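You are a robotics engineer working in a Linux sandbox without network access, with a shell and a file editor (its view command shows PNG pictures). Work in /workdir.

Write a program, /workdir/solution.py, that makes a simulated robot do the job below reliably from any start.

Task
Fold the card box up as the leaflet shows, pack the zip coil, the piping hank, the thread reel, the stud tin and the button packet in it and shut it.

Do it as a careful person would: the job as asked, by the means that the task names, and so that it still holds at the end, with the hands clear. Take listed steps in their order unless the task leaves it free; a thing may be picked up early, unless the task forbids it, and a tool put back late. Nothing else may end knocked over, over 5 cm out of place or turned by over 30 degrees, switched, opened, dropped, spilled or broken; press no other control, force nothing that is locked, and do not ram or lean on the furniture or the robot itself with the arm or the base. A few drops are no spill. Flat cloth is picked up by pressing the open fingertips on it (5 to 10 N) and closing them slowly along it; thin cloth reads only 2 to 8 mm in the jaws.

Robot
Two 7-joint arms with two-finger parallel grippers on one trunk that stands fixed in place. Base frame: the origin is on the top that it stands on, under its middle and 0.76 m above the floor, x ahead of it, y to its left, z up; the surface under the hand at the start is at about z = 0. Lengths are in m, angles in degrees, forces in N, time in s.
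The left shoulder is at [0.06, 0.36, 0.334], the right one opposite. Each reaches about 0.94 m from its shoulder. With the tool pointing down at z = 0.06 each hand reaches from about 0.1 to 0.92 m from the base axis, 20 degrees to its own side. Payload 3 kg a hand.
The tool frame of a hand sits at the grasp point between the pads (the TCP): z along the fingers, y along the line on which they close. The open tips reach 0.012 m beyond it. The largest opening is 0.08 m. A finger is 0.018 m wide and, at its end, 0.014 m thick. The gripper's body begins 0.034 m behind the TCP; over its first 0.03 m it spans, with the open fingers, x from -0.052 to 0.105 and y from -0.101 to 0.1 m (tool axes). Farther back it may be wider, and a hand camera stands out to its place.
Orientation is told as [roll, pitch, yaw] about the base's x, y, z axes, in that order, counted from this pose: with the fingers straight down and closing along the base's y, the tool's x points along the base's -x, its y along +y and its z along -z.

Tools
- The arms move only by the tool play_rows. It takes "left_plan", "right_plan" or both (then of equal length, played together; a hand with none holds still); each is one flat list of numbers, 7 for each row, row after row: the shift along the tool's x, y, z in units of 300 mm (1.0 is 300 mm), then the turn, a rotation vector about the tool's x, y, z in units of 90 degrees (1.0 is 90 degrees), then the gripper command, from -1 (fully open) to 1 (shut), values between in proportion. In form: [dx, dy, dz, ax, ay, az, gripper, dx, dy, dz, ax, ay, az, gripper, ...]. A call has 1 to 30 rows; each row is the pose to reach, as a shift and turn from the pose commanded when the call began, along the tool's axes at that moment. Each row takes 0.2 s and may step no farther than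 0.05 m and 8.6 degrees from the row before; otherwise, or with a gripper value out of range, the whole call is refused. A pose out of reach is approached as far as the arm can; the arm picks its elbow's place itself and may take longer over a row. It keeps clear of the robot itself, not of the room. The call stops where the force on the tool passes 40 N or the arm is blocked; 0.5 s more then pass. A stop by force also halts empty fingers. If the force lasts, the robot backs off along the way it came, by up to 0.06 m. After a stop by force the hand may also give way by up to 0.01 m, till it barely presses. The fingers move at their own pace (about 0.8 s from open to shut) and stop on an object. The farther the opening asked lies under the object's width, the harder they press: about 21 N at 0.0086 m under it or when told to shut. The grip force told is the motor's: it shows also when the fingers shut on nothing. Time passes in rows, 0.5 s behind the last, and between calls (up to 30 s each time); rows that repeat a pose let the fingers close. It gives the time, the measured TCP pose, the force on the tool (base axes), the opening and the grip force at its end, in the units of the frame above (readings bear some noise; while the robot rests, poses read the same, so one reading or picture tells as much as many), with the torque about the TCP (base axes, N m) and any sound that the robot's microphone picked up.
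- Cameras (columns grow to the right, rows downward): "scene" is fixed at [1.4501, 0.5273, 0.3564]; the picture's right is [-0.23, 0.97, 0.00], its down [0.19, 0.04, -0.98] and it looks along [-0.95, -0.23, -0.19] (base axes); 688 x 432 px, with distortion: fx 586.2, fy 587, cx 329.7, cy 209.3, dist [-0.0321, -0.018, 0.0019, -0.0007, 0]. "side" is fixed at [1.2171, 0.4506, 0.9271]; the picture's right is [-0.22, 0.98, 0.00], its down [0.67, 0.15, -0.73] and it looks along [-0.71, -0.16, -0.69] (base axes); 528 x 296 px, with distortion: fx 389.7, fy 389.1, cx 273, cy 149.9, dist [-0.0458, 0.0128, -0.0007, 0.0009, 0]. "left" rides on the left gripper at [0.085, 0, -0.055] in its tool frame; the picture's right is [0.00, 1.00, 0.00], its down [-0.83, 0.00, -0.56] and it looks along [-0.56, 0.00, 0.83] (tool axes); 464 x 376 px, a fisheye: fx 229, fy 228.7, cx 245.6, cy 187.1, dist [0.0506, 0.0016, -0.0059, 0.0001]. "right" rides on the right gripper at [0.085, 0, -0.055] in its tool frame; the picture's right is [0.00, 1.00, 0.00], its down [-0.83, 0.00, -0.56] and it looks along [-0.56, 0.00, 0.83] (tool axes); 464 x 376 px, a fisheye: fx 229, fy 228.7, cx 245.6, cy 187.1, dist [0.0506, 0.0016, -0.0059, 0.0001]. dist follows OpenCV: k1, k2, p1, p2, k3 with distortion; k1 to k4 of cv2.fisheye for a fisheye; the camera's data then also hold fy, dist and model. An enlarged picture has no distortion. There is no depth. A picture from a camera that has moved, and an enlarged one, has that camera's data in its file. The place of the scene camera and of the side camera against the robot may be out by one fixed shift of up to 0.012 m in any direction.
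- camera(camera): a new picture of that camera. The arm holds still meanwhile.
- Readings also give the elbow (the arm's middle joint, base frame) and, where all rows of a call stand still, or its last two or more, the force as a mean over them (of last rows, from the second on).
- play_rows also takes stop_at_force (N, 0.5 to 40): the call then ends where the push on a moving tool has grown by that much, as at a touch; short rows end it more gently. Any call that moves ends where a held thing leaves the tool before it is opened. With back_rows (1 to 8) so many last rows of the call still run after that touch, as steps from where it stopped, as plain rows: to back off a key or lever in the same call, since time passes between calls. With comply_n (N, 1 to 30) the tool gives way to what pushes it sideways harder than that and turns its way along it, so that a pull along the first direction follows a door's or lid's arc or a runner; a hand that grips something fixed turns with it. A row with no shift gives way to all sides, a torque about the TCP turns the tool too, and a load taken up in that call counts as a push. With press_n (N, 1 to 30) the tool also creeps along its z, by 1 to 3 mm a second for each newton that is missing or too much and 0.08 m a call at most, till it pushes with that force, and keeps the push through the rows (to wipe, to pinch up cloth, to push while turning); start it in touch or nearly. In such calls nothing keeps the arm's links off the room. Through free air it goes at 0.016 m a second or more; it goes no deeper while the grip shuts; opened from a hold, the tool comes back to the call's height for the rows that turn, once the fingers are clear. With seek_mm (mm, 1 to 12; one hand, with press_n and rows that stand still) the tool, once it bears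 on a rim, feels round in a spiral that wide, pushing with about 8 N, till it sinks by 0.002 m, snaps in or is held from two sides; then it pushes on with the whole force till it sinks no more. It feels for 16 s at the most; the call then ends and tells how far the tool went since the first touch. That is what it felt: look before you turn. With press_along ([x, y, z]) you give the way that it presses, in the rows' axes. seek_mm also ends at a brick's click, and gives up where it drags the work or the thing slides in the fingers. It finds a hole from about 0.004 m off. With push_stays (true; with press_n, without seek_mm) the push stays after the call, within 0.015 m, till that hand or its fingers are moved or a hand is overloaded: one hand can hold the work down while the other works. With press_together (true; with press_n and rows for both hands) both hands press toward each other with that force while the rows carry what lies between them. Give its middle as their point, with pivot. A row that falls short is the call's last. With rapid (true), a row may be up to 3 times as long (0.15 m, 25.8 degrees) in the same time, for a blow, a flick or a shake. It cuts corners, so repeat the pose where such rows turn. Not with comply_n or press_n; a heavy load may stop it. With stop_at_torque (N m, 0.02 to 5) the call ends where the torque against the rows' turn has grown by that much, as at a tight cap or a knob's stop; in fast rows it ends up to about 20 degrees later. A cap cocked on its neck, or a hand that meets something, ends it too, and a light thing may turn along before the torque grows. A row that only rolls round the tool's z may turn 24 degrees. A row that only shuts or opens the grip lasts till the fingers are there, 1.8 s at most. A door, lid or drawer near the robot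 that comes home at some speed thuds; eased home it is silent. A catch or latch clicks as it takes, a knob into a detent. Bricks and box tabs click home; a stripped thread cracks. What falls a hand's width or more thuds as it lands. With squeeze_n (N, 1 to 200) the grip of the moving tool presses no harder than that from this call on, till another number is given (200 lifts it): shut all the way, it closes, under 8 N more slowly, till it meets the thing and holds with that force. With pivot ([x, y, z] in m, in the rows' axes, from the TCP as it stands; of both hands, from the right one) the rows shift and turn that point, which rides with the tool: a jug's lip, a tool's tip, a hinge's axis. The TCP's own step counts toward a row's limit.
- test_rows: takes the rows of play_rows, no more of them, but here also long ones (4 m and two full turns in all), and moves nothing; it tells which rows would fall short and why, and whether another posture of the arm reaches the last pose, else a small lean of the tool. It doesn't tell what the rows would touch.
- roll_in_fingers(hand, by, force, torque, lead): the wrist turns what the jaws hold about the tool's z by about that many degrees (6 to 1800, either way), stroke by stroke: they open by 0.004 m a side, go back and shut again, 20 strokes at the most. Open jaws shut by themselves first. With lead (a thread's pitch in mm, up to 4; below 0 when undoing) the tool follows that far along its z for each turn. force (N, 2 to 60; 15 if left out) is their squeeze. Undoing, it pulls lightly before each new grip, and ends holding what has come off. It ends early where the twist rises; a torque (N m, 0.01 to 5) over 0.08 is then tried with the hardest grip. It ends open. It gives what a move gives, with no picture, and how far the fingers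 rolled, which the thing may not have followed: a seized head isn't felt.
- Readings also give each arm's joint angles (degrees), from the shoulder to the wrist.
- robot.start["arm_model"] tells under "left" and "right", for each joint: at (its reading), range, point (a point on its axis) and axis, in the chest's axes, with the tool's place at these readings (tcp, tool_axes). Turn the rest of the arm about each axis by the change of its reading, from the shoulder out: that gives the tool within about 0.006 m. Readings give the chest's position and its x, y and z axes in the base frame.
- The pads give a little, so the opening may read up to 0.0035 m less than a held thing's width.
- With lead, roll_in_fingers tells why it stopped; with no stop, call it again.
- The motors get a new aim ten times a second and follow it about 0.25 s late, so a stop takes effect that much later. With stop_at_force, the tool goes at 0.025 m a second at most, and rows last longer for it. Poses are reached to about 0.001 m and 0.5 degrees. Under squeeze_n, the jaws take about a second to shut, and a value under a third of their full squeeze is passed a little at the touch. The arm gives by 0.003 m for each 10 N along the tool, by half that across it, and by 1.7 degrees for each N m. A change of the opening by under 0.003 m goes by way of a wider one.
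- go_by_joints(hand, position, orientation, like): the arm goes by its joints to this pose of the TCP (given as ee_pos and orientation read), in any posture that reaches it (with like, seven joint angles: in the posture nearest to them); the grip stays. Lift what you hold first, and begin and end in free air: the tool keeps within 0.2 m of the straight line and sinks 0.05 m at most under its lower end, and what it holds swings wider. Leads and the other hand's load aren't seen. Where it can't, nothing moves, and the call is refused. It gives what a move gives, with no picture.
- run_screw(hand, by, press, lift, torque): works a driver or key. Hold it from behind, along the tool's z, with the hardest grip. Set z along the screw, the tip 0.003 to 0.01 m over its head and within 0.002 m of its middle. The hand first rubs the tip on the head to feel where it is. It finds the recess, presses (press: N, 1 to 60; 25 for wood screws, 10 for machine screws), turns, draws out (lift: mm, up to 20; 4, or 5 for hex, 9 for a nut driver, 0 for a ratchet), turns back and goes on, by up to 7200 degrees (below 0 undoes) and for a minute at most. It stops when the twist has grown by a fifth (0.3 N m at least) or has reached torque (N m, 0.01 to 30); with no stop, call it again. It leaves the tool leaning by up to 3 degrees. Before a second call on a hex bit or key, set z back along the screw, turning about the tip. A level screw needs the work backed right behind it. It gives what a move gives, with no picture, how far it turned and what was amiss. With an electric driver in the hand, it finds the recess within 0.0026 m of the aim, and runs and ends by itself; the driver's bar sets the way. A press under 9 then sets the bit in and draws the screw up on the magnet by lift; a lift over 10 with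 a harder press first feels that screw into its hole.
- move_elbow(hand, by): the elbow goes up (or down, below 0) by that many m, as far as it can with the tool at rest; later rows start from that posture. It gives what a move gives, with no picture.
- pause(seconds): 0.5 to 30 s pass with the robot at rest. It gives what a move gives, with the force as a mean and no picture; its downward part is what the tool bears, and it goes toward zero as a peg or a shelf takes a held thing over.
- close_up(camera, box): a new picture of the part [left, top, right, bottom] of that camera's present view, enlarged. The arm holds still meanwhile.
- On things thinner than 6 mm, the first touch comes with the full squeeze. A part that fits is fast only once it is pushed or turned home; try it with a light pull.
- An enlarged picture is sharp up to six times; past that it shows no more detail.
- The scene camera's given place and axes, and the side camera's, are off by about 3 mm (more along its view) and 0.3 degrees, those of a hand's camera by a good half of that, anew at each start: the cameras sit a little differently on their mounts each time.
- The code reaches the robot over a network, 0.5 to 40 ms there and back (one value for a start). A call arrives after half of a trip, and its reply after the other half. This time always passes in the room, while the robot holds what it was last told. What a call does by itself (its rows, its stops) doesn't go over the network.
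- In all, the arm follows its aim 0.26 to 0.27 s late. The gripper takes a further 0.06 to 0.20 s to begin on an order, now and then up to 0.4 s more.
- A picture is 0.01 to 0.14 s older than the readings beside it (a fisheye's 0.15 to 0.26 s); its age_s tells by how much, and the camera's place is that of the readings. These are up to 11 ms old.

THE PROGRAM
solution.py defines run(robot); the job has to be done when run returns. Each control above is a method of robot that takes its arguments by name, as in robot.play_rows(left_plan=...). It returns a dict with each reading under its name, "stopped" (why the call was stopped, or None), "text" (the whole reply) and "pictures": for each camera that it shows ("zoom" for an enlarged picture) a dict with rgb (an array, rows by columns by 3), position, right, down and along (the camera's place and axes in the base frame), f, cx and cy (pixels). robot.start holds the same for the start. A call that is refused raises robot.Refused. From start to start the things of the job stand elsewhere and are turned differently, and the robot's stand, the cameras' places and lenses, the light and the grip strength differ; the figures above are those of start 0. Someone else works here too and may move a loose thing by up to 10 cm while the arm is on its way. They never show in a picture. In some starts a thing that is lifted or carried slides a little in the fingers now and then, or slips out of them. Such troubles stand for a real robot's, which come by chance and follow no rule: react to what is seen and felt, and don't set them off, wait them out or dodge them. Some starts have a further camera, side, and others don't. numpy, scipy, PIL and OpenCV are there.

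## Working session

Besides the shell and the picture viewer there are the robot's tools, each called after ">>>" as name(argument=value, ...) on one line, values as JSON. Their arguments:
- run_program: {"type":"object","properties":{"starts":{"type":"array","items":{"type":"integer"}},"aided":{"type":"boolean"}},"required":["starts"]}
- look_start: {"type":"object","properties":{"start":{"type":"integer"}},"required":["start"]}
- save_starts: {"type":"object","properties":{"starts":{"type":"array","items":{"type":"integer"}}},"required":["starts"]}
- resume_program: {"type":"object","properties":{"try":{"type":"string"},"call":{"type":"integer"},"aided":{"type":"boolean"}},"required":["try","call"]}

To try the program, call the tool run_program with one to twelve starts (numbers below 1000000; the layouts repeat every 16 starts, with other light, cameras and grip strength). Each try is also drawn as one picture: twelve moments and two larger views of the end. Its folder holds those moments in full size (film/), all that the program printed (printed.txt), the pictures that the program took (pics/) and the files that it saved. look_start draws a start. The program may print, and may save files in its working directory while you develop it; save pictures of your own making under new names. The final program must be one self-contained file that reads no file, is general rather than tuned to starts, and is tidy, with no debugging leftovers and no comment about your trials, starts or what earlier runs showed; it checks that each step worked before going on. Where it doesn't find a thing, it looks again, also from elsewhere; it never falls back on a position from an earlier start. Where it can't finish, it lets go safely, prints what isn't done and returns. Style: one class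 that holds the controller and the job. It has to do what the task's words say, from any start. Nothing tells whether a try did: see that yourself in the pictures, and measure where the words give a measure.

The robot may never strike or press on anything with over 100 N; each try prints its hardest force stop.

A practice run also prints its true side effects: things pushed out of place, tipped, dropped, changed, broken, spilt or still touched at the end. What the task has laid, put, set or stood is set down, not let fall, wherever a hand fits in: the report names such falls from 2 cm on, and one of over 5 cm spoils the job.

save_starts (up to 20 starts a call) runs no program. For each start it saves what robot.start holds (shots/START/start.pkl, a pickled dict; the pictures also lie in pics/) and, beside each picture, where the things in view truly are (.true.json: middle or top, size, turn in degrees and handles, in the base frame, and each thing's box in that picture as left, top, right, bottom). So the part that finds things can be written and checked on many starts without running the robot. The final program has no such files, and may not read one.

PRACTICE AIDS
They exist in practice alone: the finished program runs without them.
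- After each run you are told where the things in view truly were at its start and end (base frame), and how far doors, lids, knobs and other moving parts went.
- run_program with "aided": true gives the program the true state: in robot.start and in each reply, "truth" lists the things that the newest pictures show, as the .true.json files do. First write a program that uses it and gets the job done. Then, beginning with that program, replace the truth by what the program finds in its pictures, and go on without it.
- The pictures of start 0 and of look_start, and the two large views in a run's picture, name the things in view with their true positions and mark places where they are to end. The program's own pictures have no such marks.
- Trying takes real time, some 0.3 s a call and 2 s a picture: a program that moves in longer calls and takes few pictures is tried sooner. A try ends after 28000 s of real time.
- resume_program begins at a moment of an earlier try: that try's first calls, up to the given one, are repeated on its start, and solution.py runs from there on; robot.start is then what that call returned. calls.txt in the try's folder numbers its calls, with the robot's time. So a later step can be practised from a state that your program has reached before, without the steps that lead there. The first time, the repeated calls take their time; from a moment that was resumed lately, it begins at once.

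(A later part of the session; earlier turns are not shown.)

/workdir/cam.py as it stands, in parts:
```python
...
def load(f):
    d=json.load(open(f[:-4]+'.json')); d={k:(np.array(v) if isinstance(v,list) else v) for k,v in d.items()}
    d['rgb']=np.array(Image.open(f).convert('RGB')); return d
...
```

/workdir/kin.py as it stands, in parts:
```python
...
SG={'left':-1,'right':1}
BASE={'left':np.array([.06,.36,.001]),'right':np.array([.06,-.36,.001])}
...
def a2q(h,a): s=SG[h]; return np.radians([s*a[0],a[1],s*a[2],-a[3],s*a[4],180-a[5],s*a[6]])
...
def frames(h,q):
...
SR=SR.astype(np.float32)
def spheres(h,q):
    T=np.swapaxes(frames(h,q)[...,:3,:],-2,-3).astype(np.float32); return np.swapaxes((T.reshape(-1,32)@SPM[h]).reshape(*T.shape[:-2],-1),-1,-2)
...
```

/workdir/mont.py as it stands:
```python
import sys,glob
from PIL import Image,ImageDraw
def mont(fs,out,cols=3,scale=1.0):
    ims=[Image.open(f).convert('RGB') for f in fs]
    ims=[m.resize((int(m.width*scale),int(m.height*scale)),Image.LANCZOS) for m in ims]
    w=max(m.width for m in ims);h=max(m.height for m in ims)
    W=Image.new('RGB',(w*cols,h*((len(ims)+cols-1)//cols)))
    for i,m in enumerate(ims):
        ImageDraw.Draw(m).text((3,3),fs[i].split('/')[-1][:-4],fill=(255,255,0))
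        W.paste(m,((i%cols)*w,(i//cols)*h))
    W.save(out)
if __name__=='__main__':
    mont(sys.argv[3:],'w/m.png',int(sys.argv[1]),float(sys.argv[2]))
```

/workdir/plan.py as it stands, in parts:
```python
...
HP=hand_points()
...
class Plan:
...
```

```bash
cd /workdir && cat ops.py e.py; cat fake.py; cat runs/040_start0/printed.txt | head -150
```

```text
from plan import *
def cloud():
    P=[]
    for s in (1,-1):
        for z in np.arange(.0123,-.0346,-.0015):
            out=.0145+np.clip((-.0055-z)*.55,0,.0105); inn=0. if z>-.0056 else out-.011; half=.009 if z>-.0056 else .01
            for y in np.linspace(inn,out,5): P+=[(half,s*y,z),(-half,s*y,z)]
            for x in np.linspace(-half,half,5): P.append((x,s*out,z))
    return np.array(P)
FING=cloud()
def meet(X,p,a,T,name):
    """how far the points p+X move along a till they meet the panel"""
    Q,t=T[name]; lo,hi=PBOX[name]; L=(p+X-t)@Q; d=a@Q; d=np.where(np.abs(d)<1e-9,1e-9,d); u,v=(lo-L)/d,(hi-L)/d
    e,x=np.minimum(u,v).max(1),np.maximum(u,v).min(1); ok=e<=x
    return e[ok].min() if ok.any() else None
def lowest(X):
    k=X[:,2]<X[:,2].min()+.001; low=X[k].mean(0); low[2]=X[:,2].min(); return low,k
def rim(L,t): t=np.radians(t); return .0015+L*np.sin(t)-.0015*np.cos(t)
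def flap_pose(b,name,R,al,t,t0,T=None):
    H,ax,d0,n0,L=hinge(b,name); X=FING@R.T; low,k=lowest(X); low+=d0*((X[k]-low)@d0).min()
    T=T or panels(b.c,b.F,{**b.A,name:t}); O=(H+ax*al)*[1,1,0]; r=L-.011
    z=rim(L,min(t,64))-min(rim(L,t0)-.0005,.009)
    if t>90: z=min(z,.0015+r*np.sin(np.radians(t)))
    if t<=120:
        p=O+d0*.1+Z*z-low; s=meet(X,p-Z*.0005,-d0,T,name); return None if s is None else p-d0*s
    p=O+d0*min(r*np.cos(np.radians(t)),0)*min(1,z/(.0015+r*np.sin(np.radians(t))))+Z*.1-low; s=meet(X,p,-Z,T,name); return None if s is None else p-Z*s
def above(p,z=.115): return p*[1,1,0]+Z*max(z,p[2]+.03)
def flap_opts(b,name,al,t1,orients):
    t0=b.A[name]; H,ax,d0,n0,L=hinge(b,name); keys=[t0,45]+([90,t1] if t1>90 else []); Ts=[panels(b.c,b.F,{**b.A,name:t}) for t in keys]; opts=[]
    for R,tl in orients:
        P=[flap_pose(b,name,R,al,t,t0,T) for t,T in zip(keys,Ts)]
        if any(p is None for p in P): continue
        P[0]=P[0]+d0*.006; room=min(b.hand_room(p,R,0,T,(name,name.replace('side','front ear'),name.replace('side','back ear'))) for p,T in zip(P,Ts))
        if room>.002: opts.append(([(above(P[0]),R)]+[(p,R) for p in P],min(room,.01)-tl*.0002-(.008 if abs(R[:,1]@d0)>.7 else 0),al))
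    return opts,Ts
def upright(b,name):
    H,ax,d0,n0,L=hinge(b,name)
    return [(rot(d0,t)@handR(d0,f),abs(t)) for f in (0,1) for t in (-40,-30,-15,0,15,30,40)]+[(rot(d0,t)@handR(ax,f),abs(t)) for f in (0,1) for t in (-15,-8,0,8,15)]
def side_jobs(b,name,t1=150):
    H,ax,d0,n0,L=hinge(b,name); jobs=[]; sg=np.sign(d0@b.F[:,1])
    for u in (-.06,0,.06):
        wo,Ts=flap_opts(b,name,u*(ax@b.F[:,0]),t1,upright(b,name))
        ho=hold_opts(b,[(u+du,sg*v,-abs(du)*.3) for du in ((0,) if u==0 else (0,-u*.4)) for v in (.0,-.035,-.068)],leans(b,range(0,360,45),(-35,-20,0,20,35)),Ts)
        jobs.append((wo,ho))
    return jobs
def ear_state(b,name,t):
    side=PAN[name][0]; s=b.A[side]; return {**b.A,name:t,side:s+(max(s,90)-s)*np.interp(t,[0,15,60,120],[0,1,1,0])}
def ear_pose(b,name,R,t,z=.024,r=.04):
    A=ear_state(b,name,t); H,ax,d0,n0,L=hinge(b,name,A); a=np.radians(t); d,n=d0*np.cos(a)+n0*np.sin(a),n0*np.cos(a)-d0*np.sin(a)
    X=FING@R.T; low,k=lowest(X); n=n*[1,1,0]; n/=np.linalg.norm(n); p=(H+d*r-n*.05)*[1,1,0]+Z*z-low
    s=meet(X,p,n,panels(b.c,b.F,A),name); return None if s is None else p+n*s
def ear_jobs(b,name,t1=160):
    t0=b.A[name]; keys=[t0,45,100,t1]; Ts=[panels(b.c,b.F,ear_state(b,name,t)) for t in keys]; wo=[]; n0=hinge(b,name)[3]*[1,1,0]
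    for R,tl in leans(b,range(0,360,45),(-30,-15,0,15,30)):
        P=[ear_pose(b,name,R,t,.024+tl*.0002) for t in keys]
        if any(p is None for p in P): continue
        P[0]=P[0]-n0*.012; room=min(b.hand_room(p,R,0,T,(name,name.replace('side','front ear'),name.replace('side','back ear'))) for p,T in zip(P,Ts))
        if room>.002: wo.append(([(above(P[0]),R)]+[(p,R) for p in P],min(room,.01)-tl*.0003,.024+tl*.0002))
    H=b.F.T@(hinge(b,name)[0]-b.c); places=[(u,v,-np.hypot(u-H[0],v-H[1])*.03) for u in (-.17,-.115,-.05,.0,.05,.115,.17) for v in (-.07,0,.07) if .12<np.hypot(u-H[0],v-H[1])<.27]
    return [(wo,hold_opts(b,places,leans(b,range(0,360,60),(-35,-18,0,18,35)),Ts[::3]))]
def state(b): return {n:round(a) for n,a in b.A.items() if abs(a)>1}
def best_pair(b,jobs):
    best=None
    for wo,ho in jobs:
        for h,o in (('left','right'),('right','left')):
            r=b.pair2(h,wo,ho)
            if r and (best is None or r[0]>best[0]): best=(*r,h,o)
    return best

def rims(A,names=PAN):
    P=[]
    for n,(Q,t) in panels(np.zeros(3),np.eye(3),A).items():
        p=np.array(PAN[n][3],float)
        if n in names: P+=[t+Q@np.r_[a+(e-a)*k,1.5]/1e3 for a,e in zip(p,np.roll(p,-1,0)) for k in np.linspace(0,1,int(np.linalg.norm(e-a)/30)+2)[:-1]]
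    return np.array(P)
def place_room(b,X,P):
    """clearance of the card's points P at the places X (...,3: x, y, yaw)"""
    a=np.radians(X[...,2:]); c,s=np.cos(a),np.sin(a); W_=np.stack([X[...,:1]+c*P[:,0]-s*P[:,1],X[...,1:2]+s*P[:,0]+c*P[:,1],P[:,2]+0*c],-1); G=W_*[1,1,0]
    Q,t,lo,hi=b.leaf; e=Q[:,0]; n=np.cross(e,Z); foot=(np.stack([e,-n,Z],1),t,np.array([-.21,0,-1]),np.array([.21,.19,1]))
    d=np.minimum(boxdist(G,*foot),boxdist(W_,*b.tray[:2],b.tray[2]-[0,0,1],b.tray[3])); up=P[:,2]>.008
    if up.any():
        U=G[...,up,:]; D=U-BASE['left']; base=np.hypot(D[...,0]-np.clip(D[...,0],-.1,0),D[...,1])-.078-np.clip(-D[...,0],0,.06)*.3
        d[...,up]=np.minimum(d[...,up],np.minimum(base,np.linalg.norm(U,axis=-1)-.055))
    return np.minimum(np.minimum(d,G[...,0]+.23).min(-1),b.edge-.03-np.maximum(X[...,1],X[...,1]-.09*s[...,0]))
def here(b): return np.array([*b.c[:2],np.degrees(np.arctan2(b.F[1,0],b.F[0,0]))])
def span(a,c): D=np.abs(a-c); return np.hypot(D[...,0],D[...,1])+D[...,2]*.002
def line(a,c,step=.012): return a+(c-a)*np.linspace(0,1,int(span(a,c)/step)+2)[:,None]
def way(b,x1,P,vias):
    x0=here(b); d0=place_room(b,x0,P)
    def ok(X): return (place_room(b,X,P)>np.minimum(.008,d0-.002+span(X,x0)*.15)).all()
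    if ok(line(x0,x1)): return [x0,x1]
    for v in vias[np.argsort(span(vias,x0)+span(vias,x1))][:150]:
        if ok(line(x0,v)) and ok(line(v,x1)): return [x0,v,x1]
def carried(J,M,t): return [([(t+M@p,M@R) for p,R in o[0]],*o[1:]) for o in J]
def motion(b,x): M=rot(Z,x[2])@b.F.T; return M,np.array([*x[:2],0])-M@b.c
def grips(b):
    out=[]
    if max(abs(b.A[n]) for n in ('left side','right side'))<8:
        for y in (0,180):
            for pitch in (-42,-33,33,42):
                R=b.F@yawR(y)@rot([0,1,0],pitch); low=lowest(pad_points(.079)@R.T)[0]; out.append((b.P(.0808,0,.003)-low,R,'slots',-abs(pitch-38)*0))
    for n in ('left side','right side'):
        if b.A[n]<55: continue
        H,ax,d0,n0,L=hinge(b,n); tip=H+.032*(d0*np.cos(np.radians(b.A[n]))+n0*np.sin(np.radians(b.A[n])))
        for al in (-.04,0,.04):
            for f in (0,1):
                for t in (-30,-15,0,15,30): R=rot(d0,t)@handR(d0,f); out.append((tip+ax*al+Z*.01,R,n,-abs(t)*.0002))
    return out
def mover(b,X):
    """the hand, its grip and posture for bringing the box along the places X"""
    opts=[]
    for p,R,kind,m in grips(b):
        if kind!='slots' and b.hand_room(p,R,.03,b.box,(kind,))<.003: continue
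        Ms=[motion(b,x) for x in X]; opts.append(([(above(p),R)]+[(t+M@p,M@R) for M,t in Ms],m,kind))
    best=None
    for h,o in (('left','right'),('right','left')):
        r=b.pair2(h,opts,b.parks(o))
        if r and (best is None or r[0]>best[0]): best=(*r,h,o)
    return best
PARK={'left':np.radians([(35,-25,0,-135,0,110,30),(75,-20,0,-125,0,105,60),(0,-15,0,-105,0,90,0)]),'right':np.radians([(30,-25,0,-115,0,90,0),(45,-20,0,-95,0,75,0)])}
OTHER={'left':'right','right':'left'}
def goto(b,r):
    v,cl,wo,qw,ho,qh,h,o=r; goal={h:qw,o:qh}
    plans=[[(a,goal[a]),(c,goal[c])] for a,c in ((h,o),(o,h))]+[[(a,q),(OTHER[a],goal[OTHER[a]]),(a,goal[a])] for a in SG for q in PARK[a]]
    plans+=[[(a,PARK[a][0]),(OTHER[a],PARK[OTHER[a]][0]),(c,goal[c]),(OTHER[c],goal[OTHER[c]])] for a in SG for c in SG]
    for tries in (0,60,400):
        for plan in plans:
            q=dict(b.q); legs=[]
            for a,x in plan:
                path=b.route(a,q[a],x,q[OTHER[a]],tries)
                if path is None: break
                legs.append((a,path)); q[a]=x
            else:
                for a,path in legs: b.travel(a,None,path)
                return
    import pickle; pickle.dump((b.q,goal,b.box),open('fail.pkl','wb')); raise RuntimeError('no route')
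def shift(b,path):
    X=np.vstack([path[0]]+[line(a,c,.03)[1:] for a,c in zip(path,path[1:])])
    while len(X)>1:
        for n in (len(X),len(X)*2//3+1,len(X)//3+2):
            r=mover(b,X[:n])
            if r and r[1]>0: break
        v,cl,wo,qw,ho,qh,h,o=r; goto(b,r); p,R=wo[0][1]; print('  shift',h,wo[2],'clear %.3f'%cl,X[n-1].round(3))
        if wo[2]=='slots':
            b.go(h,(None,R,gw(.079)),(p+Z*.012,R),(p+Z*.001,None,None,.004),(p-Z*.004,None,None,.0015)); push_to(b,h,-Z,6,3000,.002,1.5)
            b.play({h:[(*b.cmd[h],gw(.066))]*6},squeeze_n=12)
        else: b.go(h,(None,R,gw(.04)),(p,R,None,.02)); b.play({h:[(p,R,1)]*5},squeeze_n=15)
        print('   gripped',b.last[h+'_grip_width'],b.last[h+'_force']); off=b.cmd[h][0]-p
        b.go(h,*[(q+off,Q,None,.012) for q,Q in wo[0][2:]]); print('   moved',b.last[h+'_grip_width'],b.last[h+'_force'])
        p,R=b.cmd[h]; g=gw(.08 if wo[2]=='slots' else .04); b.play({h:[(p,R,g)]*3+b.path(h,[(above(p),R,g)],.02)},squeeze_n=200)
        look(b,'scene',h); X=X[n-1:]; X[0]=here(b); print('   at',here(b).round(3))
def prepare(b,jobs,states,work,ahead=()):
    """finds a place for the box at which the job can be done, and brings box and arms there"""
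    t=time.time(); J=jobs(); P=rims(b.A); S=np.vstack([P]+[rims({**b.A,**a}) for a in states]); S=np.unique(S.round(4),axis=0); x0=here(b)
    r=best_pair(b,J) if place_room(b,x0,S)>min(.002,place_room(b,x0,P)-.001) else None
    if not r or r[1]<.003:
        X=b.rng.uniform([.16,.13,-100],[.42,.38,50],(5000,3)); X=X[place_room(b,X,P)>.01]; room=place_room(b,X,S); C=X[room>.008]
        def ease(pts):
            a=np.radians(C[:,2:]); pts=np.array(pts); x=C[:,:1]+np.cos(a)*pts[:,0]-np.sin(a)*pts[:,1]; y=C[:,1:2]+np.sin(a)*pts[:,0]+np.cos(a)*pts[:,1]
            return np.minimum(np.hypot(x-.06,y-.36),.31).min(1)+np.minimum(np.hypot(C[:,0]-.06,C[:,1]-.36),.26)*.7
        cost=span(C,x0)*.15-ease(work)-sum(.5*ease(w) for w in ahead)-np.minimum(room[room>.008],.025); tried=[]; best=None
        for x in C[np.argsort(cost)]:
            if any(span(x,y)<.04 for y in tried): continue
            tried.append(x); M,tt=motion(b,x); k=best_pair(b,[(carried(w,M,tt),carried(h,M,tt)) for w,h in J])
            if k and (best is None or k[1]>best[0]):
                path=way(b,x,P,X)
                if path: best=(k[1],path)
            if len(tried)>24 or best and best[0]>.008: break
        print('  tried',len(tried),'%.1fs'%(time.time()-t),best and np.round(best[1],3).tolist())
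        if best and (not r or best[0]>r[1]+.003): shift(b,best[1]); r=best_pair(b,jobs())
    v,cl,wo,qw,ho,qh,h,o=r; print('  %s works, clear %.3f'%(h,cl),'R',R2ori(wo[0][1][1]).round(),'hold',(b.F.T@(ho[0][1][0]-b.c)).round(3),R2ori(ho[0][1][1]).round()); goto(b,r); return h,o,wo,ho
def press_on(b,h,opt,N=25):
    p,R=opt[0][1]; b.go(h,(None,R,1),(p+Z*.015,R),(p+Z*.002,None,None,.005),(p-Z*N/9000,None,None,.0012),squeeze_n=200)
    for i in range(5):
        f=b.last[h+'_force'][2]
        if f>N-2.5: break
        b.go(h,(b.cmd[h][0]-Z*min(.004,(N-f)/3000),),step=.0008)
def forces(b,h,o): return 'F %s H %s'%((b.F.T@b.last[h+'_force']).round(1),(b.F.T@b.last[o+'_force']).round(1))
def poke(b,h,p,R,d0,N,high=True):
    b.go(h,((p+d0*.005)*[1,1,0]+Z*b.cmd[h][0][2],R,1),(p+d0*.005+Z*.008,),(p+d0*.004,None,None,.003))
    b.go(h,(b.cmd[h][0]+Z*(p-b.pose(h)[0])[2]-d0*.005,),step=.0008)
    for i in range(6):
        f=np.array(b.last[h+'_force'])@d0
        if f>N-1.5: break
        b.go(h,(b.cmd[h][0]-d0*np.clip((N-f)/3000,.001,.003),),step=.0005)
    return b.cmd[h][0]-p
def crack(b,h,o,name,opt,N=11,t1=30):
    R=opt[0][0][1]; al=opt[2]; H,ax,d0,n0,L=hinge(b,name)
    for i in range(3):
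        t0=b.A[name]
        if t0>5: break
        p=flap_pose(b,name,R,al,t0,t0); off=poke(b,h,p,R,d0,N); print('   in',forces(b,h,o)); ts=np.arange(t0,t1+1,3)[1:]
        b.play({h:[(flap_pose(b,name,R,al,t,t0)+off-d0*np.interp(t,[t0,t0+20],[0,.002]),R,1) for t in ts]}); print('   up',forces(b,h,o))
        b.go(h,(b.cmd[h][0]+d0*.02,None,None,.007)); look(b,h); print('   set',b.A[name])
def flap(b,h,o,name,opt,t1):
    R=opt[0][0][1]; al=opt[2]; t0=b.A[name]; H,ax,d0,n0,L=hinge(b,name); p=flap_pose(b,name,R,al,t0,t0)
    off=poke(b,h,p,R,d0,6 if t0<25 else 0,False); print('   in',forces(b,h,o))
    ts=np.r_[np.arange(t0,64,3.5)[1:],np.arange(max(64,t0),t1,6),t1]
    P=[flap_pose(b,name,R,al,t,t0) for t in ts]; back=[flap_pose(b,name,R,al,t,t0) for t in np.arange(t1,60,-12)]
    P=[(q+off*np.interp(t,[64,90],[1,0])-d0*np.interp(t,[t0,t0+20,40,64],[0,.001,.001,0]),R,1) for q,t in zip(P,ts)]
    for part in np.array_split(np.arange(len(P)),4):
        r=b.play({h:[P[i] for i in part]}); print('   plan %.0f'%ts[part[-1]],forces(b,h,o))
        if r['stopped']: break
    look(b,h); print('   peak',b.A[name])
    b.go(h,*[(q,) for q in back],(back[-1]+d0*.008,),(above(back[-1]+d0*.008),))
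def ear(b,h,o,name,opt,t1):
    R=opt[0][0][1]; t0=b.A[name]; ts=np.r_[np.arange(t0,t1,8),t1]; P=[ear_pose(b,name,R,t,opt[2]) for t in ts]
    b.go(h,(opt[0][0][0],R,1),(opt[0][1][0],None,None,.025)); b.play({h:[(p,R,1) for p in P]}); look(b,h); print('   peak',b.A[name],b.A[PAN[name][0]],forces(b,h,o))
    k=[p for p,t in zip(P,ts) if t>50][::-2]; b.go(h,*[(p,) for p in k],(above(k[-1]),))
def run(robot):
    b=W(robot); look(b)
    try:
        for name,sg,t1 in (('left side',-1,138),('right side',1,148)):
            print(name); h,o,w,k=prepare(b,lambda:side_jobs(b,name,t1),[{name:t} for t in (30,60,90,140)],[(.06,sg*.16),(.06,sg*.06)],[[(.06,.16),(.06,.06)]])
            press_on(b,o,k); crack(b,h,o,name,w); flap(b,h,o,name,w,t1); unhold(b,o); look(b,'scene',h); print(state(b),here(b).round(3))
        for name,e,sg in (('left back ear',-1,-1),('left front ear',1,-1),('right front ear',1,1),('right back ear',-1,1)):
            print(name); h,o,w,k=prepare(b,lambda:ear_jobs(b,name),[],[(e*.125,sg*.125),(e*.05,sg*.07)])
            press_on(b,o,k,12); ear(b,h,o,name,w,160); unhold(b,o); look(b,'scene',h); print(state(b),here(b).round(3))
    finally: dump()
import pickle,json,glob,numpy as np
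import kin
from lib import ori2R,R2ori,Rot
class Fake:
    class Refused(Exception): pass
    def __init__(s,i):
        s.start=pickle.load(open(f'shots/{i}/start.pkl','rb')); T={}
        for f in glob.glob(f'shots/{i}/pics/*.true.json'):
            for t in json.load(open(f))['things']: T[t['name']]=t
        s.start['truth']=list(T.values()); s.st={k:v for k,v in s.start.items() if k!='truth'}; s.st['stopped']=None; s.st['text']=''
    def go_by_joints(s,hand,position,orientation,like=None):
        s.st.update({hand+'_ee_pos':position,hand+'_orientation':orientation,hand+'_joint angles':like}); return dict(s.st)
    def play_rows(s,**k):
        for h in ('left','right'):
            if h+'_plan' not in k: continue
            rows=np.array(k[h+'_plan']).reshape(-1,7); assert 0<len(rows)<=30
            d=np.diff(np.vstack([np.zeros(7),rows]),axis=0); assert np.linalg.norm(d[:,:3],axis=1).max()*.3<=.05 and np.linalg.norm(d[:,3:6],axis=1).max()*90<=8.6,'step too long'
            p=np.array(s.st[h+'_ee_pos']); R=ori2R(s.st[h+'_orientation']); q=kin.a2q(h,s.st[h+'_joint angles'])
            for r in rows:
                P=p+R@r[:3]*.3; Q=R@Rot.from_rotvec(r[3:6]*np.pi/2).as_matrix(); q,e=kin.follow(h,q,P,Q)
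            if e>.002: print('FAKE out of reach',h,e)
            s.st.update({h+'_ee_pos':P.round(4).tolist(),h+'_orientation':R2ori(Q).round(2).tolist(),h+'_joint angles':kin.q2a(h,q),h+'_grip_width':(1-rows[-1,6])*.04})
        return dict(s.st)
    def camera(s,**k): return dict(s.st)
    close_up=pause=camera
if __name__=='__main__':
    import sys,solution
    S=solution; S.look=lambda b,*c:None
    def setA(b,**k): b.A.update(k); b.box=S.panels(b.c,b.F,b.A)
    f0,e0,s0=S.flap,S.ear,S.shift
    def flap(b,h,o,name,*a,**k): f0(b,h,o,name,*a,**k); setA(b,**{name:76})
    def ear(b,h,o,name,*a,**k): e0(b,h,o,name,*a,**k); setA(b,**{name:80})
    def shift(b,path): s0(b,path); b.c=np.array([*path[-1][:2],0]); b.F=S.rot(S.Z,path[-1][2]); setA(b)
    S.flap,S.ear,S.shift=flap,ear,shift
    solution.run(Fake(int(sys.argv[1])))
left side
  right works, clear 0.007 R [ 0.  0. 87.] hold [0.06  0.068 0.018] [ 0. 35. 42.]
   in F [ -0.4 -10.1   2.7] H [-5.1  1.9 23.8]
   up F [ -0.2 -11.2   1. ] H [-4.4  4.5 23.2]
   set 7.0
   in F [-0.3 -6.5  0.6] H [-4.3  4.8 22.9]
   plan 35 F [ -0.2 -13.    2.4] H [-4.4  5.4 22. ]
   plan 63 F [ 0.9 -6.5  4.2] H [-3.4  5.  22.1]
   plan 100 F [ 0.6 -3.1  0.5] H [-4.6  5.6 22.4]
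   plan 138 F [-0.1 -3.7  3.9] H [-3.8  4.8 21.6]
   peak 135.7
{'left side': 69, 'left front ear': -1, 'left back ear': -1} [ 0.254  0.257 -3.   ]
right side
  tried 5 6.4s [[0.254, 0.257, -3.0], [0.238, 0.233, -42.943], [0.249, 0.21, -51.641]]
  shift right left side clear 0.018 [  0.249   0.21  -51.641]
   gripped 0.0029 [-0.1, 1.2, 4.0]
   moved 0.0028 [0.2, 0.8, 3.2]
   at [  0.241   0.204 -51.   ]
  left works, clear 0.014 R [   0.    0. -141.] hold [ 0.06  -0.064  0.018] [  0. -20.  39.]
   in F [ 1.  10.8  0.2] H [ 3.9 -5.  24. ]
   up F [ 1.2 11.   2.4] H [ 5.6 -6.5 23.9]
   set 7.8
   in F [-3.4  6.   0.3] H [ 4.4 -4.2 23.2]
   plan 36 F [ 1.3  7.3 -0.4] H [ 4.3 -5.  23.4]
   plan 64 F [-1.5  5.2  2.7] H [ 3.8 -4.1 23.1]
   plan 106 F [0.1 3.6 1.2] H [ 3.7 -5.1 23.7]
   plan 148 F [-1.2  3.8 11.5] H [ 4.2 -5.3 23.5]
   peak 141.4
{'right side': 72, 'right front ear': -2, 'right back ear': -2, 'left side': 69, 'left front ear': -1, 'left back ear': -1} [  0.241   0.205 -51.   ]
left back ear
  tried 8 2.2s [[0.241, 0.205, -51.0], [0.238, 0.241, -36.349], [0.261, 0.278, -9.522]]
  shift left right side clear 0.015 [ 0.261  0.278 -9.522]
   gripped 0.0028 [-0.2, 0.5, 3.7]
   moved 0.0029 [-1.0, -1.6, 4.1]
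   at [  0.263   0.288 -10.   ]
  right works, clear 0.018 R [  0. -15. 125.] hold [ 0.113 -0.003  0.017] [   0.  -18. -130.]
!! right hand out of reach, approached as far as the arm can: row 8 (row 8: the arm would meet the robot's body; short by 0.007 m and 0.0 degrees)
   peak 34.9 93.5 F [-1.4 -0.9  0.8] H [-1.7 -0.7 10.8]
!! right hand out of reach, approached as far as the arm can: row 7 (row 7: the arm would meet the robot's body; short by 0.006 m and 0.0 degrees)
{'right side': 72, 'right front ear': -2, 'right back ear': -2, 'left side': 66, 'left front ear': -1, 'left back ear': 77} [ 0.269  0.286 -8.   ]
left front ear
  right works, clear 0.009 R [  0. -15.  82.] hold [0.172 0.067 0.017] [  0. -18. -68.]
posture off [-42.  -0.  42.   0.  -1.  -1.   1.]
Traceback (most recent call last):
  File "solution.py", line 685, in run
    print(name); h,o,w,k=prepare(b,lambda:ear_jobs(b,name),[],[(e*.125,sg*.125),(e*.05,sg*.07)])
                         ~~~~~~~^^^^^^^^^^^^^^^^^^^^^^^^^^^^^^^^^^^^^^^^^^^^^^^^^^^^^^^^^^^^^^^^
  File "solution.py", line 639, in prepare
    v,cl,wo,qw,ho,qh,h,o=r; print('  %s works, clear %.3f'%(h,cl),'R',R2ori(wo[0][1][1]).round(),'hold',(b.F.T@(ho[0][1][0]-b.c)).round(3),R2ori(ho[0][1][1]).round()); goto(b,r); return h,o,wo,ho
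                                                                                                                                                                        ~~~~^^^^^
  File "solution.py", line 602, in goto
    for a,path in legs: b.travel(a,None,path)
                        ~~~~~~~~^^^^^^^^^^^^^
  File "solution.py", line 371, in travel
    rep=s.note(s.r.go_by_joints(hand=h,position=list(T[:3,3]),orientation=list(R2ori(T[:3,:3])),like=q2a(h,x))); s.cmd[h]=(T[:3,3],T[:3,:3])
               ~~~~~~~~~~~~~~~~^^^^^^^^^^^^^^^^^^^^^^^^^^^^^^^^^^^^^^^^^^^^^^^^^^^^^^^^^^^^^^^^^^^^^^^^^^^^^^^
Refused: it found no way there; nothing moved
```

```bash
cd /workdir && sed -n 28,52p plan.py; ls runs/040_start0 runs/040_start0/film runs/040_start0/pics | head -80; ls w; cat runs/040_start0/calls.txt | tail -30
```

```text
    for y in (-.101,.101):
        for z in (-.046,-.06,-.08,-.1): P.append((0,y,z))
    for y in (-.016,0,.016):
        for x,z in ((-.052,-.045),(-.04,-.045),(-.052,-.06),(-.052,-.081),(.075,-.063),(.096,-.049),(.11,-.069),(.06,-.077),(.04,-.087)): P.append((x,y,z))
    return np.array(P)
HP=hand_points()
def finger_points(w): return np.array([(x,s*(w/2+y),z) for s in (1,-1) for x in (-.01,.01) for y,z in ((0,.012),(.0145,.012),(0,-.005),(.0145,-.005),(.019,-.014),(.025,-.024),(.025,-.034))])
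TIPS=np.array([(0,s*.047,z,1) for s in (1,0,-1) for z in (0.,-.02)])
ARM=LK>=2; WR=LK>=4; SH=LK<=1
class Plan:
    def __init__(s): s.leaf=None; s.tray=None; s.box=None; s.rng=np.random.default_rng(0)
    def set_leaf(s,centre,yaw):
        a=np.radians(yaw); e=np.array([np.cos(a),np.sin(a),0]); n=np.array([np.sin(a),-np.cos(a),0]); up=Z*np.cos(.52)-n*np.sin(.52)
        s.leaf=(np.stack([e,up,np.cross(e,up)],1),np.array([*centre[:2],0])+n*.0965,np.array([-.21,0,-.004]),np.array([.21,.305,.004]))
    def set_tray(s,centre,yaw): s.tray=(rot(Z,yaw),np.array([*centre[:2],0.]),np.array([-.08,-.135,-.01]),np.array([.08,.135,.033]))
    def fixed(s,h,S):
        """clearance of spheres S (...,n,3) from the table, leaflet, pole, feet and the arm's own shoulder"""
        A=S[...,ARM,:]; r=SR[ARM]
        d=np.minimum((boxdist(A,*s.leaf)-r).min(-1)-.01,(S[...,ARM&(LK<7),2]-SR[ARM&(LK<7)]).min(-1)-.07)
        d=np.minimum(d,(np.hypot(A[...,0]+.11*A[...,2],A[...,1])-r-np.where(A[...,2]<.16,.055,.025)).min(-1)-.015)
        for b in BASE.values():
            W=S[...,WR,:]-b; d=np.minimum(d,(np.sqrt(W[...,0]**2+W[...,1]**2+np.maximum(W[...,2]-.12,0)**2)-SR[WR]-.068).min(-1)-.02)
        d=np.minimum(d,(A[...,0]-r).min(-1)+.3)
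        return np.minimum(d,s.gap(S[...,WR,:],SR[WR],S[...,SH,:],SR[SH])+.008)
    def gap(s,A,ra,Bs,rb):
runs/040_start0:
calls.txt
film
film.png
log.json
pics
printed.txt
solution.py

runs/040_start0/film:
00_0s.png
01_6s.png
02_23s.png
03_35s.png
04_54s.png
05_65s.png
06_82s.png
07_94s.png
08_112s.png
09_121s.png
10_147s.png
11_151s.png

runs/040_start0/pics:
000_left.json
000_left.png
000_right.json
000_right.png
000_scene.json
000_scene.png
000_side.json
000_side.png
001_scene.json
001_scene.png
015_right.json
015_right.png
027_right.json
027_right.png
030_scene.json
030_scene.png
031_right.json
031_right.png
040_scene.json
040_scene.png
041_right.json
041_right.png
059_left.json
059_left.png
071_left.json
071_left.png
074_scene.json
074_scene.png
075_left.json
075_left.png
083_scene.json
083_scene.png
084_left.json
084_left.png
096_right.json
096_right.png
100_scene.json
100_scene.png
101_right.json
101_right.png
lay.png
m.png
m0.png
m1.png
o.png
s1.txt
s2.txt
53 96.0 s play_rows
54 98.2 s play_rows
55 100.1 s play_rows
56 100.1 s camera
57 102.8 s play_rows
58 104.8 s play_rows
59 104.8 s camera
60 104.8 s camera
61 109.7 s go_by_joints
62 111.8 s play_rows
63 114.6 s play_rows
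64 118.1 s play_rows
65 120.9 s play_rows
66 120.9 s camera
67 120.9 s camera
68 126.2 s go_by_joints
69 129.2 s go_by_joints
70 130.8 s go_by_joints
71 132.4 s go_by_joints
72 135.7 s go_by_joints
73 138.6 s play_rows
74 139.7 s play_rows
75 141.1 s play_rows
76 143.2 s play_rows
77 143.2 s camera
78 145.2 s play_rows
79 146.7 s play_rows
80 146.7 s camera
81 146.7 s camera
82 151.3 s go_by_joints
```

View /workdir/runs/040_start0/film.png

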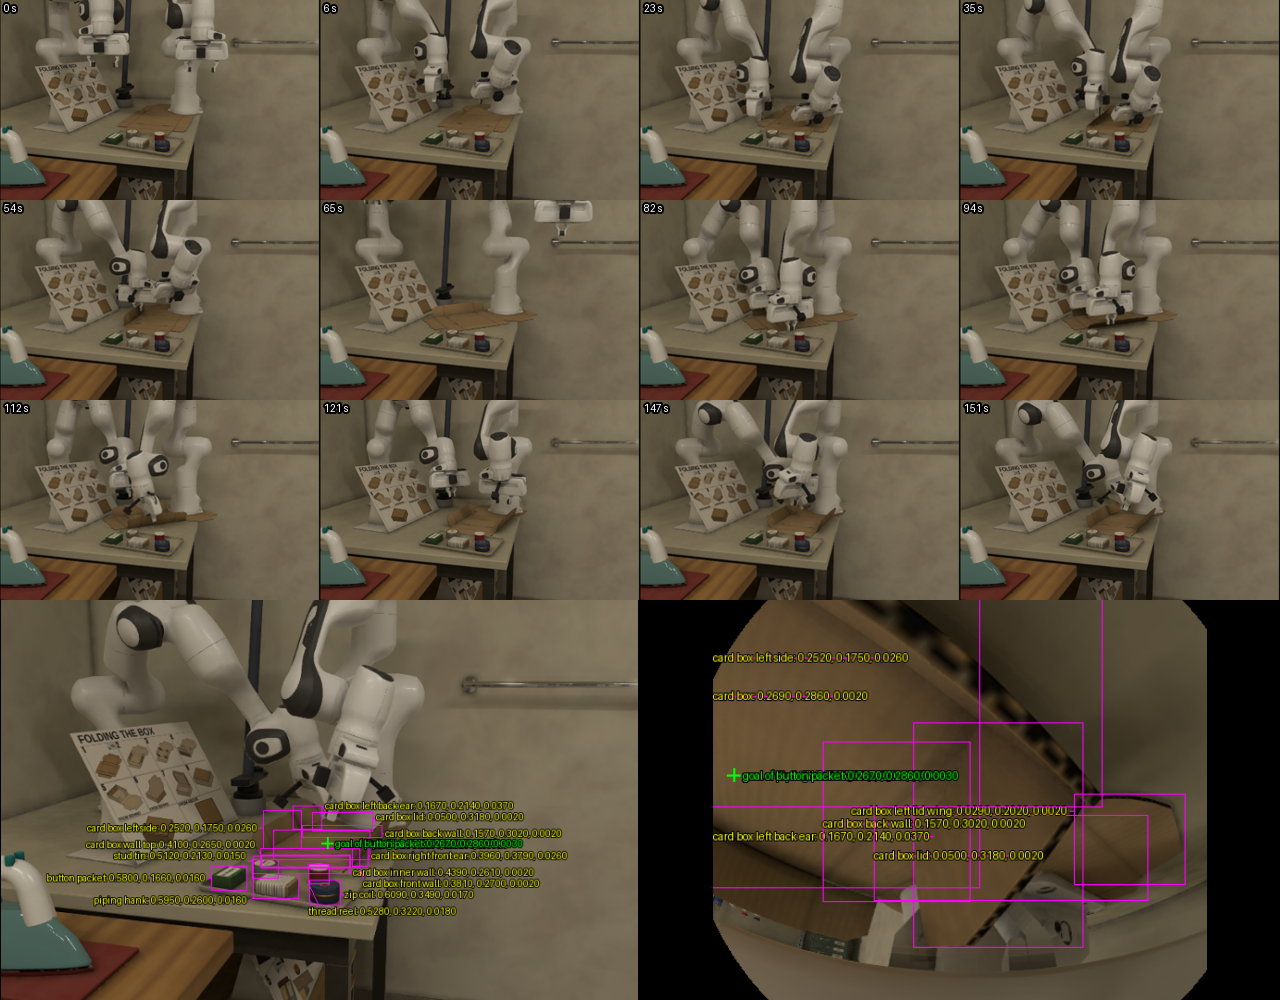

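View /workdir/w/lay.png

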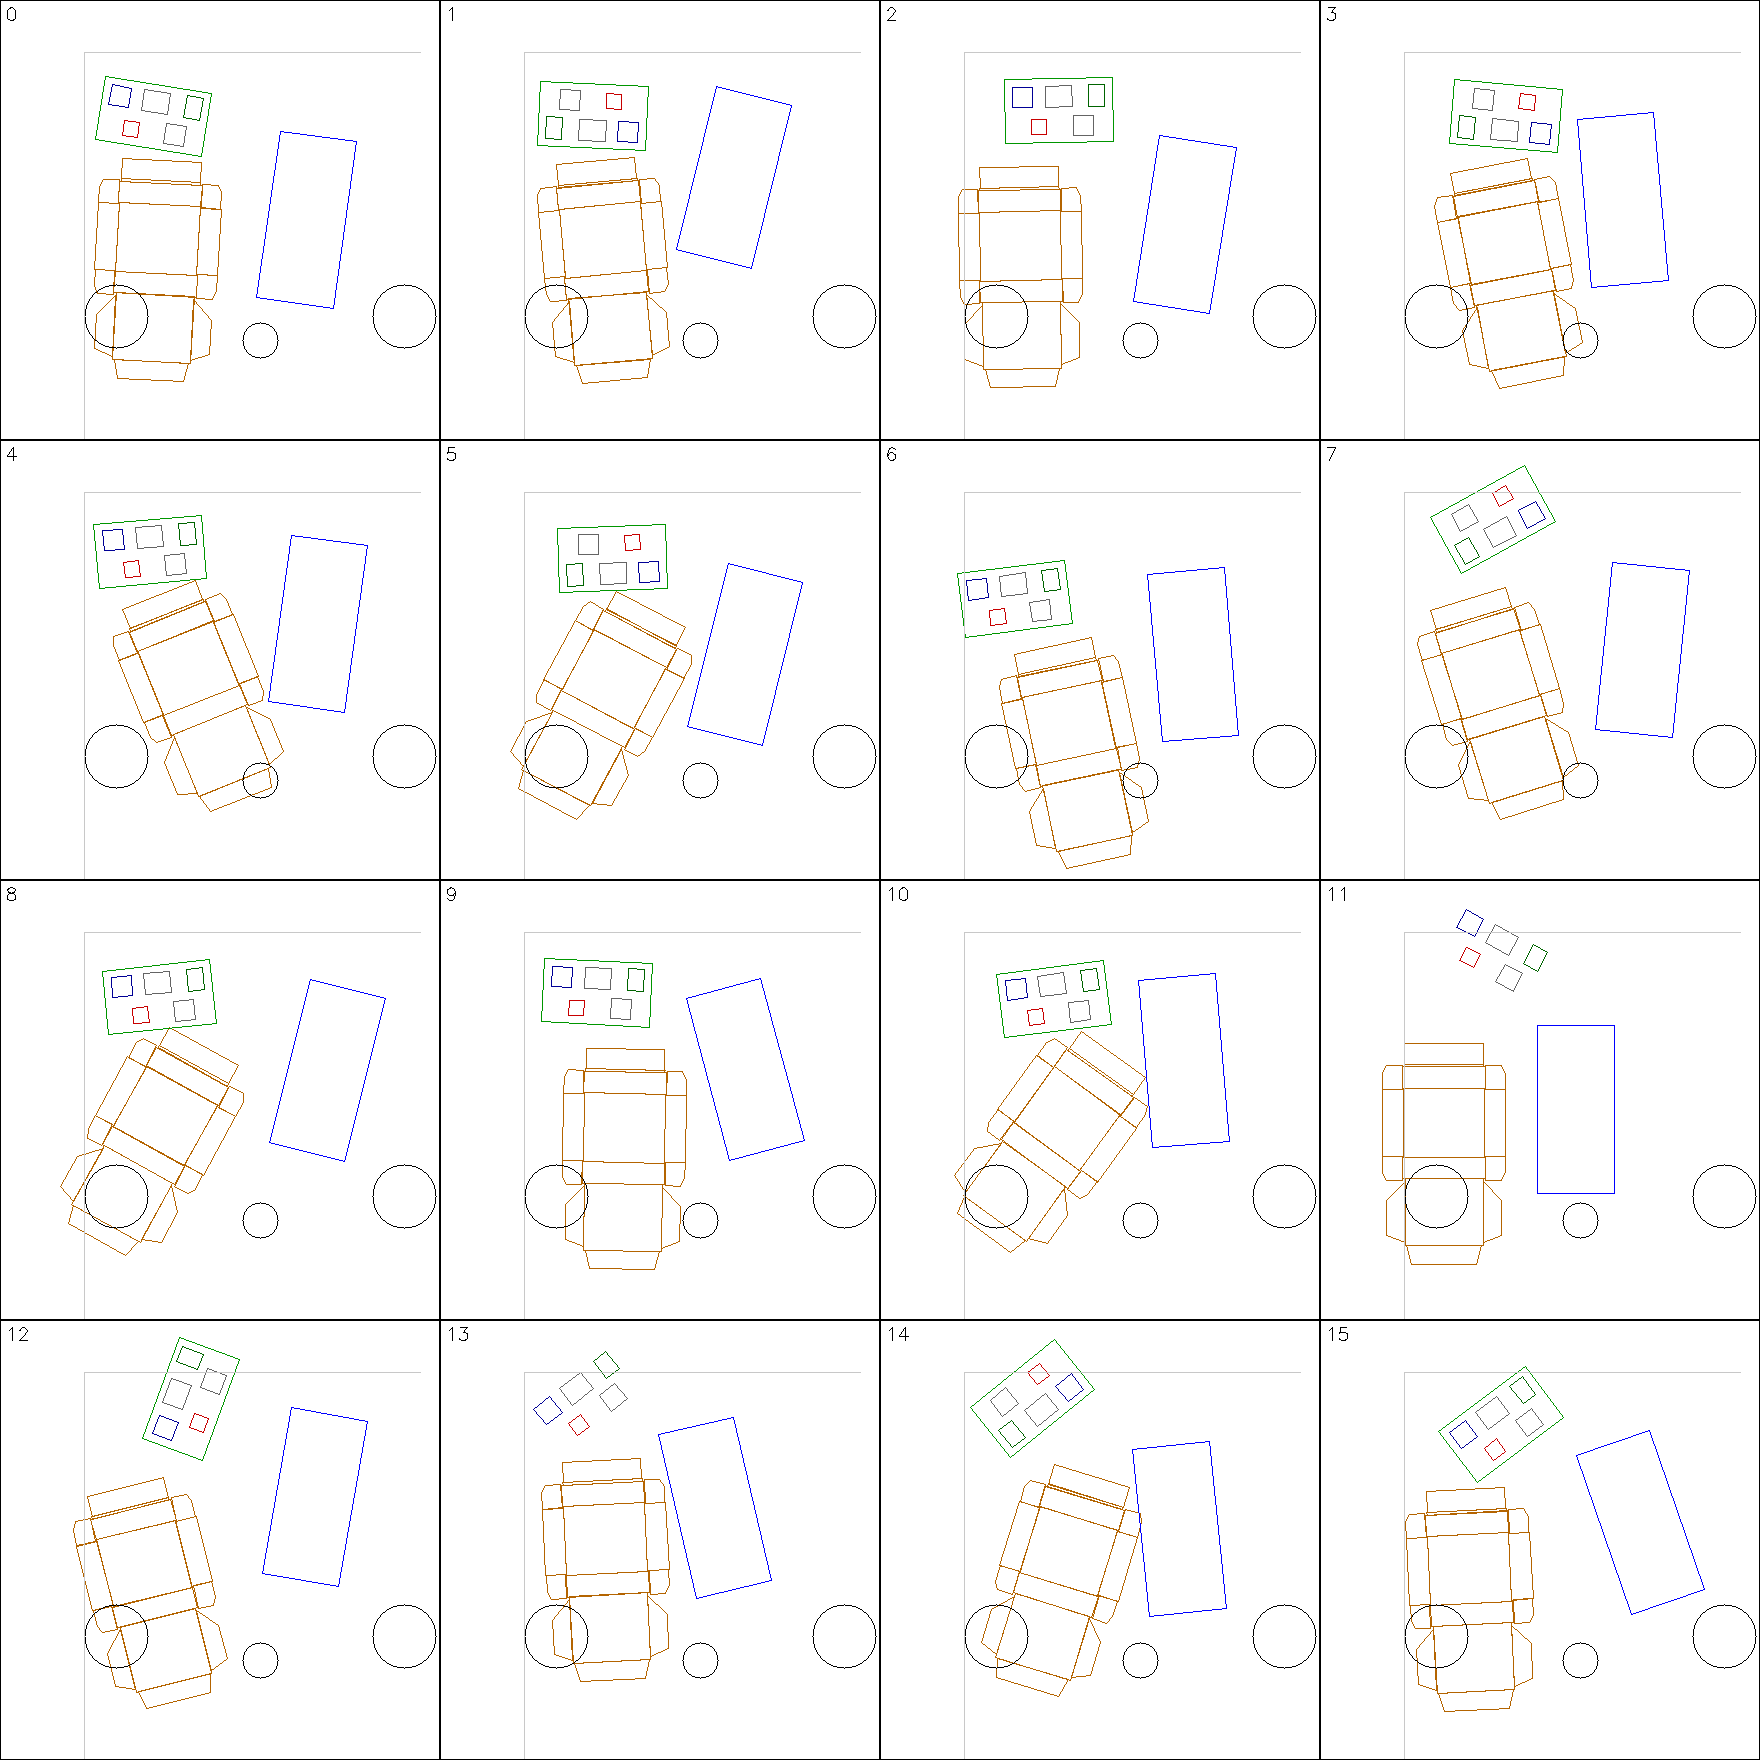

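```bash
cd /workdir && sed -n 52,60p plan.py; cat > t.py <<'E'
from plan import *
L=json.load(open('runs/040_start0/log.json'))
P=Plan(); 
seen=set()
for i,r in enumerate(L):
    if 'left_joint angles' not in r or r['time']<135: continue
    q={h:a2q(h,r[h+'_joint angles']) for h in SG}; S={h:spheres(h,q[h]) for h in SG}
    D=np.linalg.norm(S['left'][:,None]-S['right'][None],axis=-1)-SR[:,None]-SR[None]; a,c=np.unravel_index(D.argmin(),D.shape)
    A=S['right']; pole=np.hypot(A[:,0]+.11*A[:,2],A[:,1])-SR
    print(i,r['time'],r['right_ee_pos'],np.degrees(q['right']).round(),np.degrees(q['left']).round(),'gap %.3f'%D.min(),a,LK[a],c,LK[c],'pole %.3f'%pole.min(),pole.argmin(),A[pole.argmin()].round(2))
E
export OMP_NUM_THREADS=1; python3 t.py; python3 mont.py 2 1 runs/040_start0/film/10_147s.png runs/040_start0/film/05_65s.png
```

```text
    def gap(s,A,ra,Bs,rb):
        D=(A*A).sum(-1)[...,:,None]+(Bs*Bs).sum(-1)[...,None,:]-2*A@np.swapaxes(Bs,-1,-2)
        return (np.sqrt(np.maximum(D,0))-ra[:,None]-rb).min((-1,-2))-.022
    def hand_room(s,p,R,w,T,skip=()):
        """clearance of the hand at the places p (...,3) from the table, the tray and the raised panels"""
        p=np.asarray(p); X=np.vstack([HP,finger_points(w)])@R.T; body=np.arange(len(X))<len(HP); d=p[...,2]+X[body,2].min()-.004
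        for n,(Q,t,lo,hi) in [('tray',s.tray)]+[(n,(*x,*PBOX[n])) for n,x in T.items() if x[0][2,2]<.999 or x[1][2]>.002]:
            k=(X[:,2]+p[...,2].min()<t[2]+np.maximum(Q[2]*lo,Q[2]*hi).sum()+.012)&(body|(n not in skip))
            if k.any(): d=np.minimum(d,boxdist(p[...,None,:]+X[k],Q,t,lo,hi).min(-1))
72 135.7 [0.1127, 0.1635, 0.1156] [  30.   25.   48. -139.  -25.  164.  -28.] [ -42.   -6.   31. -163.  -24.  147.  140.] gap 0.106 3 0 41 7 pole 0.059 18 [0.07 0.02 0.3 ]
73 138.6 [0.1127, 0.1636, 0.1156] [  30.   25.   48. -139.  -25.  164.  -28.] [ -41.   19.   21. -155.  -62.  153.  170.] gap 0.103 24 5 30 7 pole 0.059 18 [0.07 0.02 0.3 ]
74 139.7 [0.1126, 0.1636, 0.1156] [  30.   25.   48. -139.  -25.  164.  -28.] [ -43.   19.   23. -155.  -62.  152.  170.] gap 0.103 24 5 30 7 pole 0.059 18 [0.07 0.02 0.3 ]
75 141.1 [0.1132, 0.1637, 0.0421] [  44.   34.   31. -135.  -34.  173.  -22.] [ -43.   19.   23. -155.  -62.  152.  170.] gap 0.114 3 0 41 7 pole 0.060 18 [0.08 0.02 0.23]
76 143.2 [0.1203, 0.2282, 0.0425] [  47.   41.   32. -122.  -33.  165.  -24.] [ -43.   19.   23. -155.  -62.  152.  170.] gap 0.059 3 0 41 7 pole 0.090 18 [0.09 0.08 0.23]
78 145.2 [0.1431, 0.2429, 0.0403] [  45.   43.   33. -118.  -32.  163.  -27.] [ -43.   19.   23. -155.  -63.  152.  170.] gap 0.059 3 0 41 7 pole 0.115 18 [0.11 0.1  0.23]
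79 146.7 [0.1433, 0.2429, 0.0404] [  45.   43.   33. -119.  -32.  163.  -27.] [ -45.   -5.   33. -162.  -24.  147.  140.] gap 0.059 3 0 41 7 pole 0.115 18 [0.11 0.1  0.23]
82 151.3 [0.1433, 0.2429, 0.0404] [  45.   43.   33. -119.  -32.  163.  -27.] [   7.    0.  -12. -158.  -52.  160.  112.] gap 0.054 5 1 25 5 pole 0.114 18 [0.1  0.1  0.23]
```

View /workdir/w/m.png

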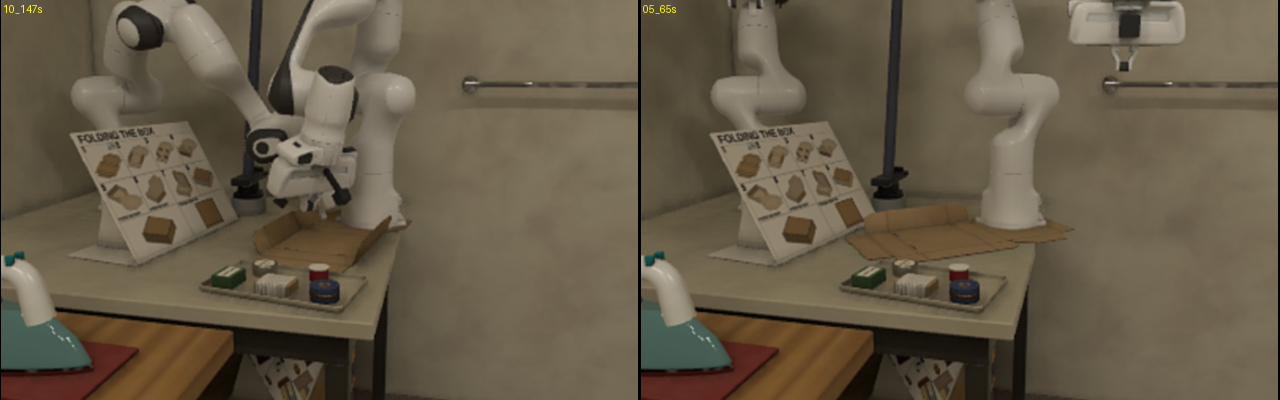

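```bash
cd /workdir && cat > t.py <<'E'
from plan import *
L=json.load(open('runs/040_start0/log.json'))
for i in (76,78):
    r=L[i]; q={h:a2q(h,r[h+'_joint angles']) for h in SG}; A=spheres('right',q['right']); W_=A-BASE['left']
    d=np.sqrt(W_[:,0]**2+W_[:,1]**2+np.maximum(W_[:,2]-.12,0)**2)-SR; k=np.argsort(d)[:4]; print(k,d[k].round(3),A[k].round(3))
    T=frames('right',q['right'])[7]; X=HP@T[:3,:3].T+T[:3,3]-BASE['left']; d=np.hypot(X[:,0],X[:,1]); print(d.min(),HP[d.argmin()],X[d.argmin()])
E
export OMP_NUM_THREADS=1; python3 t.py; grep -h "robot's body\|other arm\|meet" -r runs/*/printed.txt | sed 's/row [0-9]*//g; s/short by.*//' | sort | uniq -c; grep -n "body" runs/*/printed.txt | head -20
```

```text
[41 31 33 32] [0.106 0.129 0.131 0.136] [[0.11  0.243 0.105]
 [0.161 0.24  0.096]
 [0.129 0.217 0.096]
 [0.165 0.234 0.12 ]]
0.10439316732903069 [-0.052 -0.016 -0.045] [ 0.05113875 -0.09100968  0.09892589]
[41 33 35 31] [0.104 0.13  0.135 0.135] [[0.133 0.258 0.102]
 [0.152 0.231 0.094]
 [0.119 0.208 0.094]
 [0.185 0.254 0.094]]
0.10545467354226633 [-0.052  0.    -0.045] [ 0.06157666 -0.0856096   0.0964172 ]
      9 !! right hand out of reach, approached as far as the arm can:  (: the arm would meet the other arm; 
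      3 !! right hand out of reach, approached as far as the arm can:  (: the arm would meet the robot's body; 
      1 1.1479005813598633 right hand would fall short: , 2, 3 (: the arm would meet the other arm; 
      2 right hand out of reach, approached as far as the arm can:  (: the arm would meet the other arm; 
runs/032_start0/printed.txt:35:!! right hand out of reach, approached as far as the arm can: row 2 (row 2: the arm would meet the robot's body; short by 0.017 m and 0.0 degrees)
runs/040_start0/printed.txt:37:!! right hand out of reach, approached as far as the arm can: row 8 (row 8: the arm would meet the robot's body; short by 0.007 m and 0.0 degrees)
runs/040_start0/printed.txt:39:!! right hand out of reach, approached as far as the arm can: row 7 (row 7: the arm would meet the robot's body; short by 0.006 m and 0.0 degrees)
```

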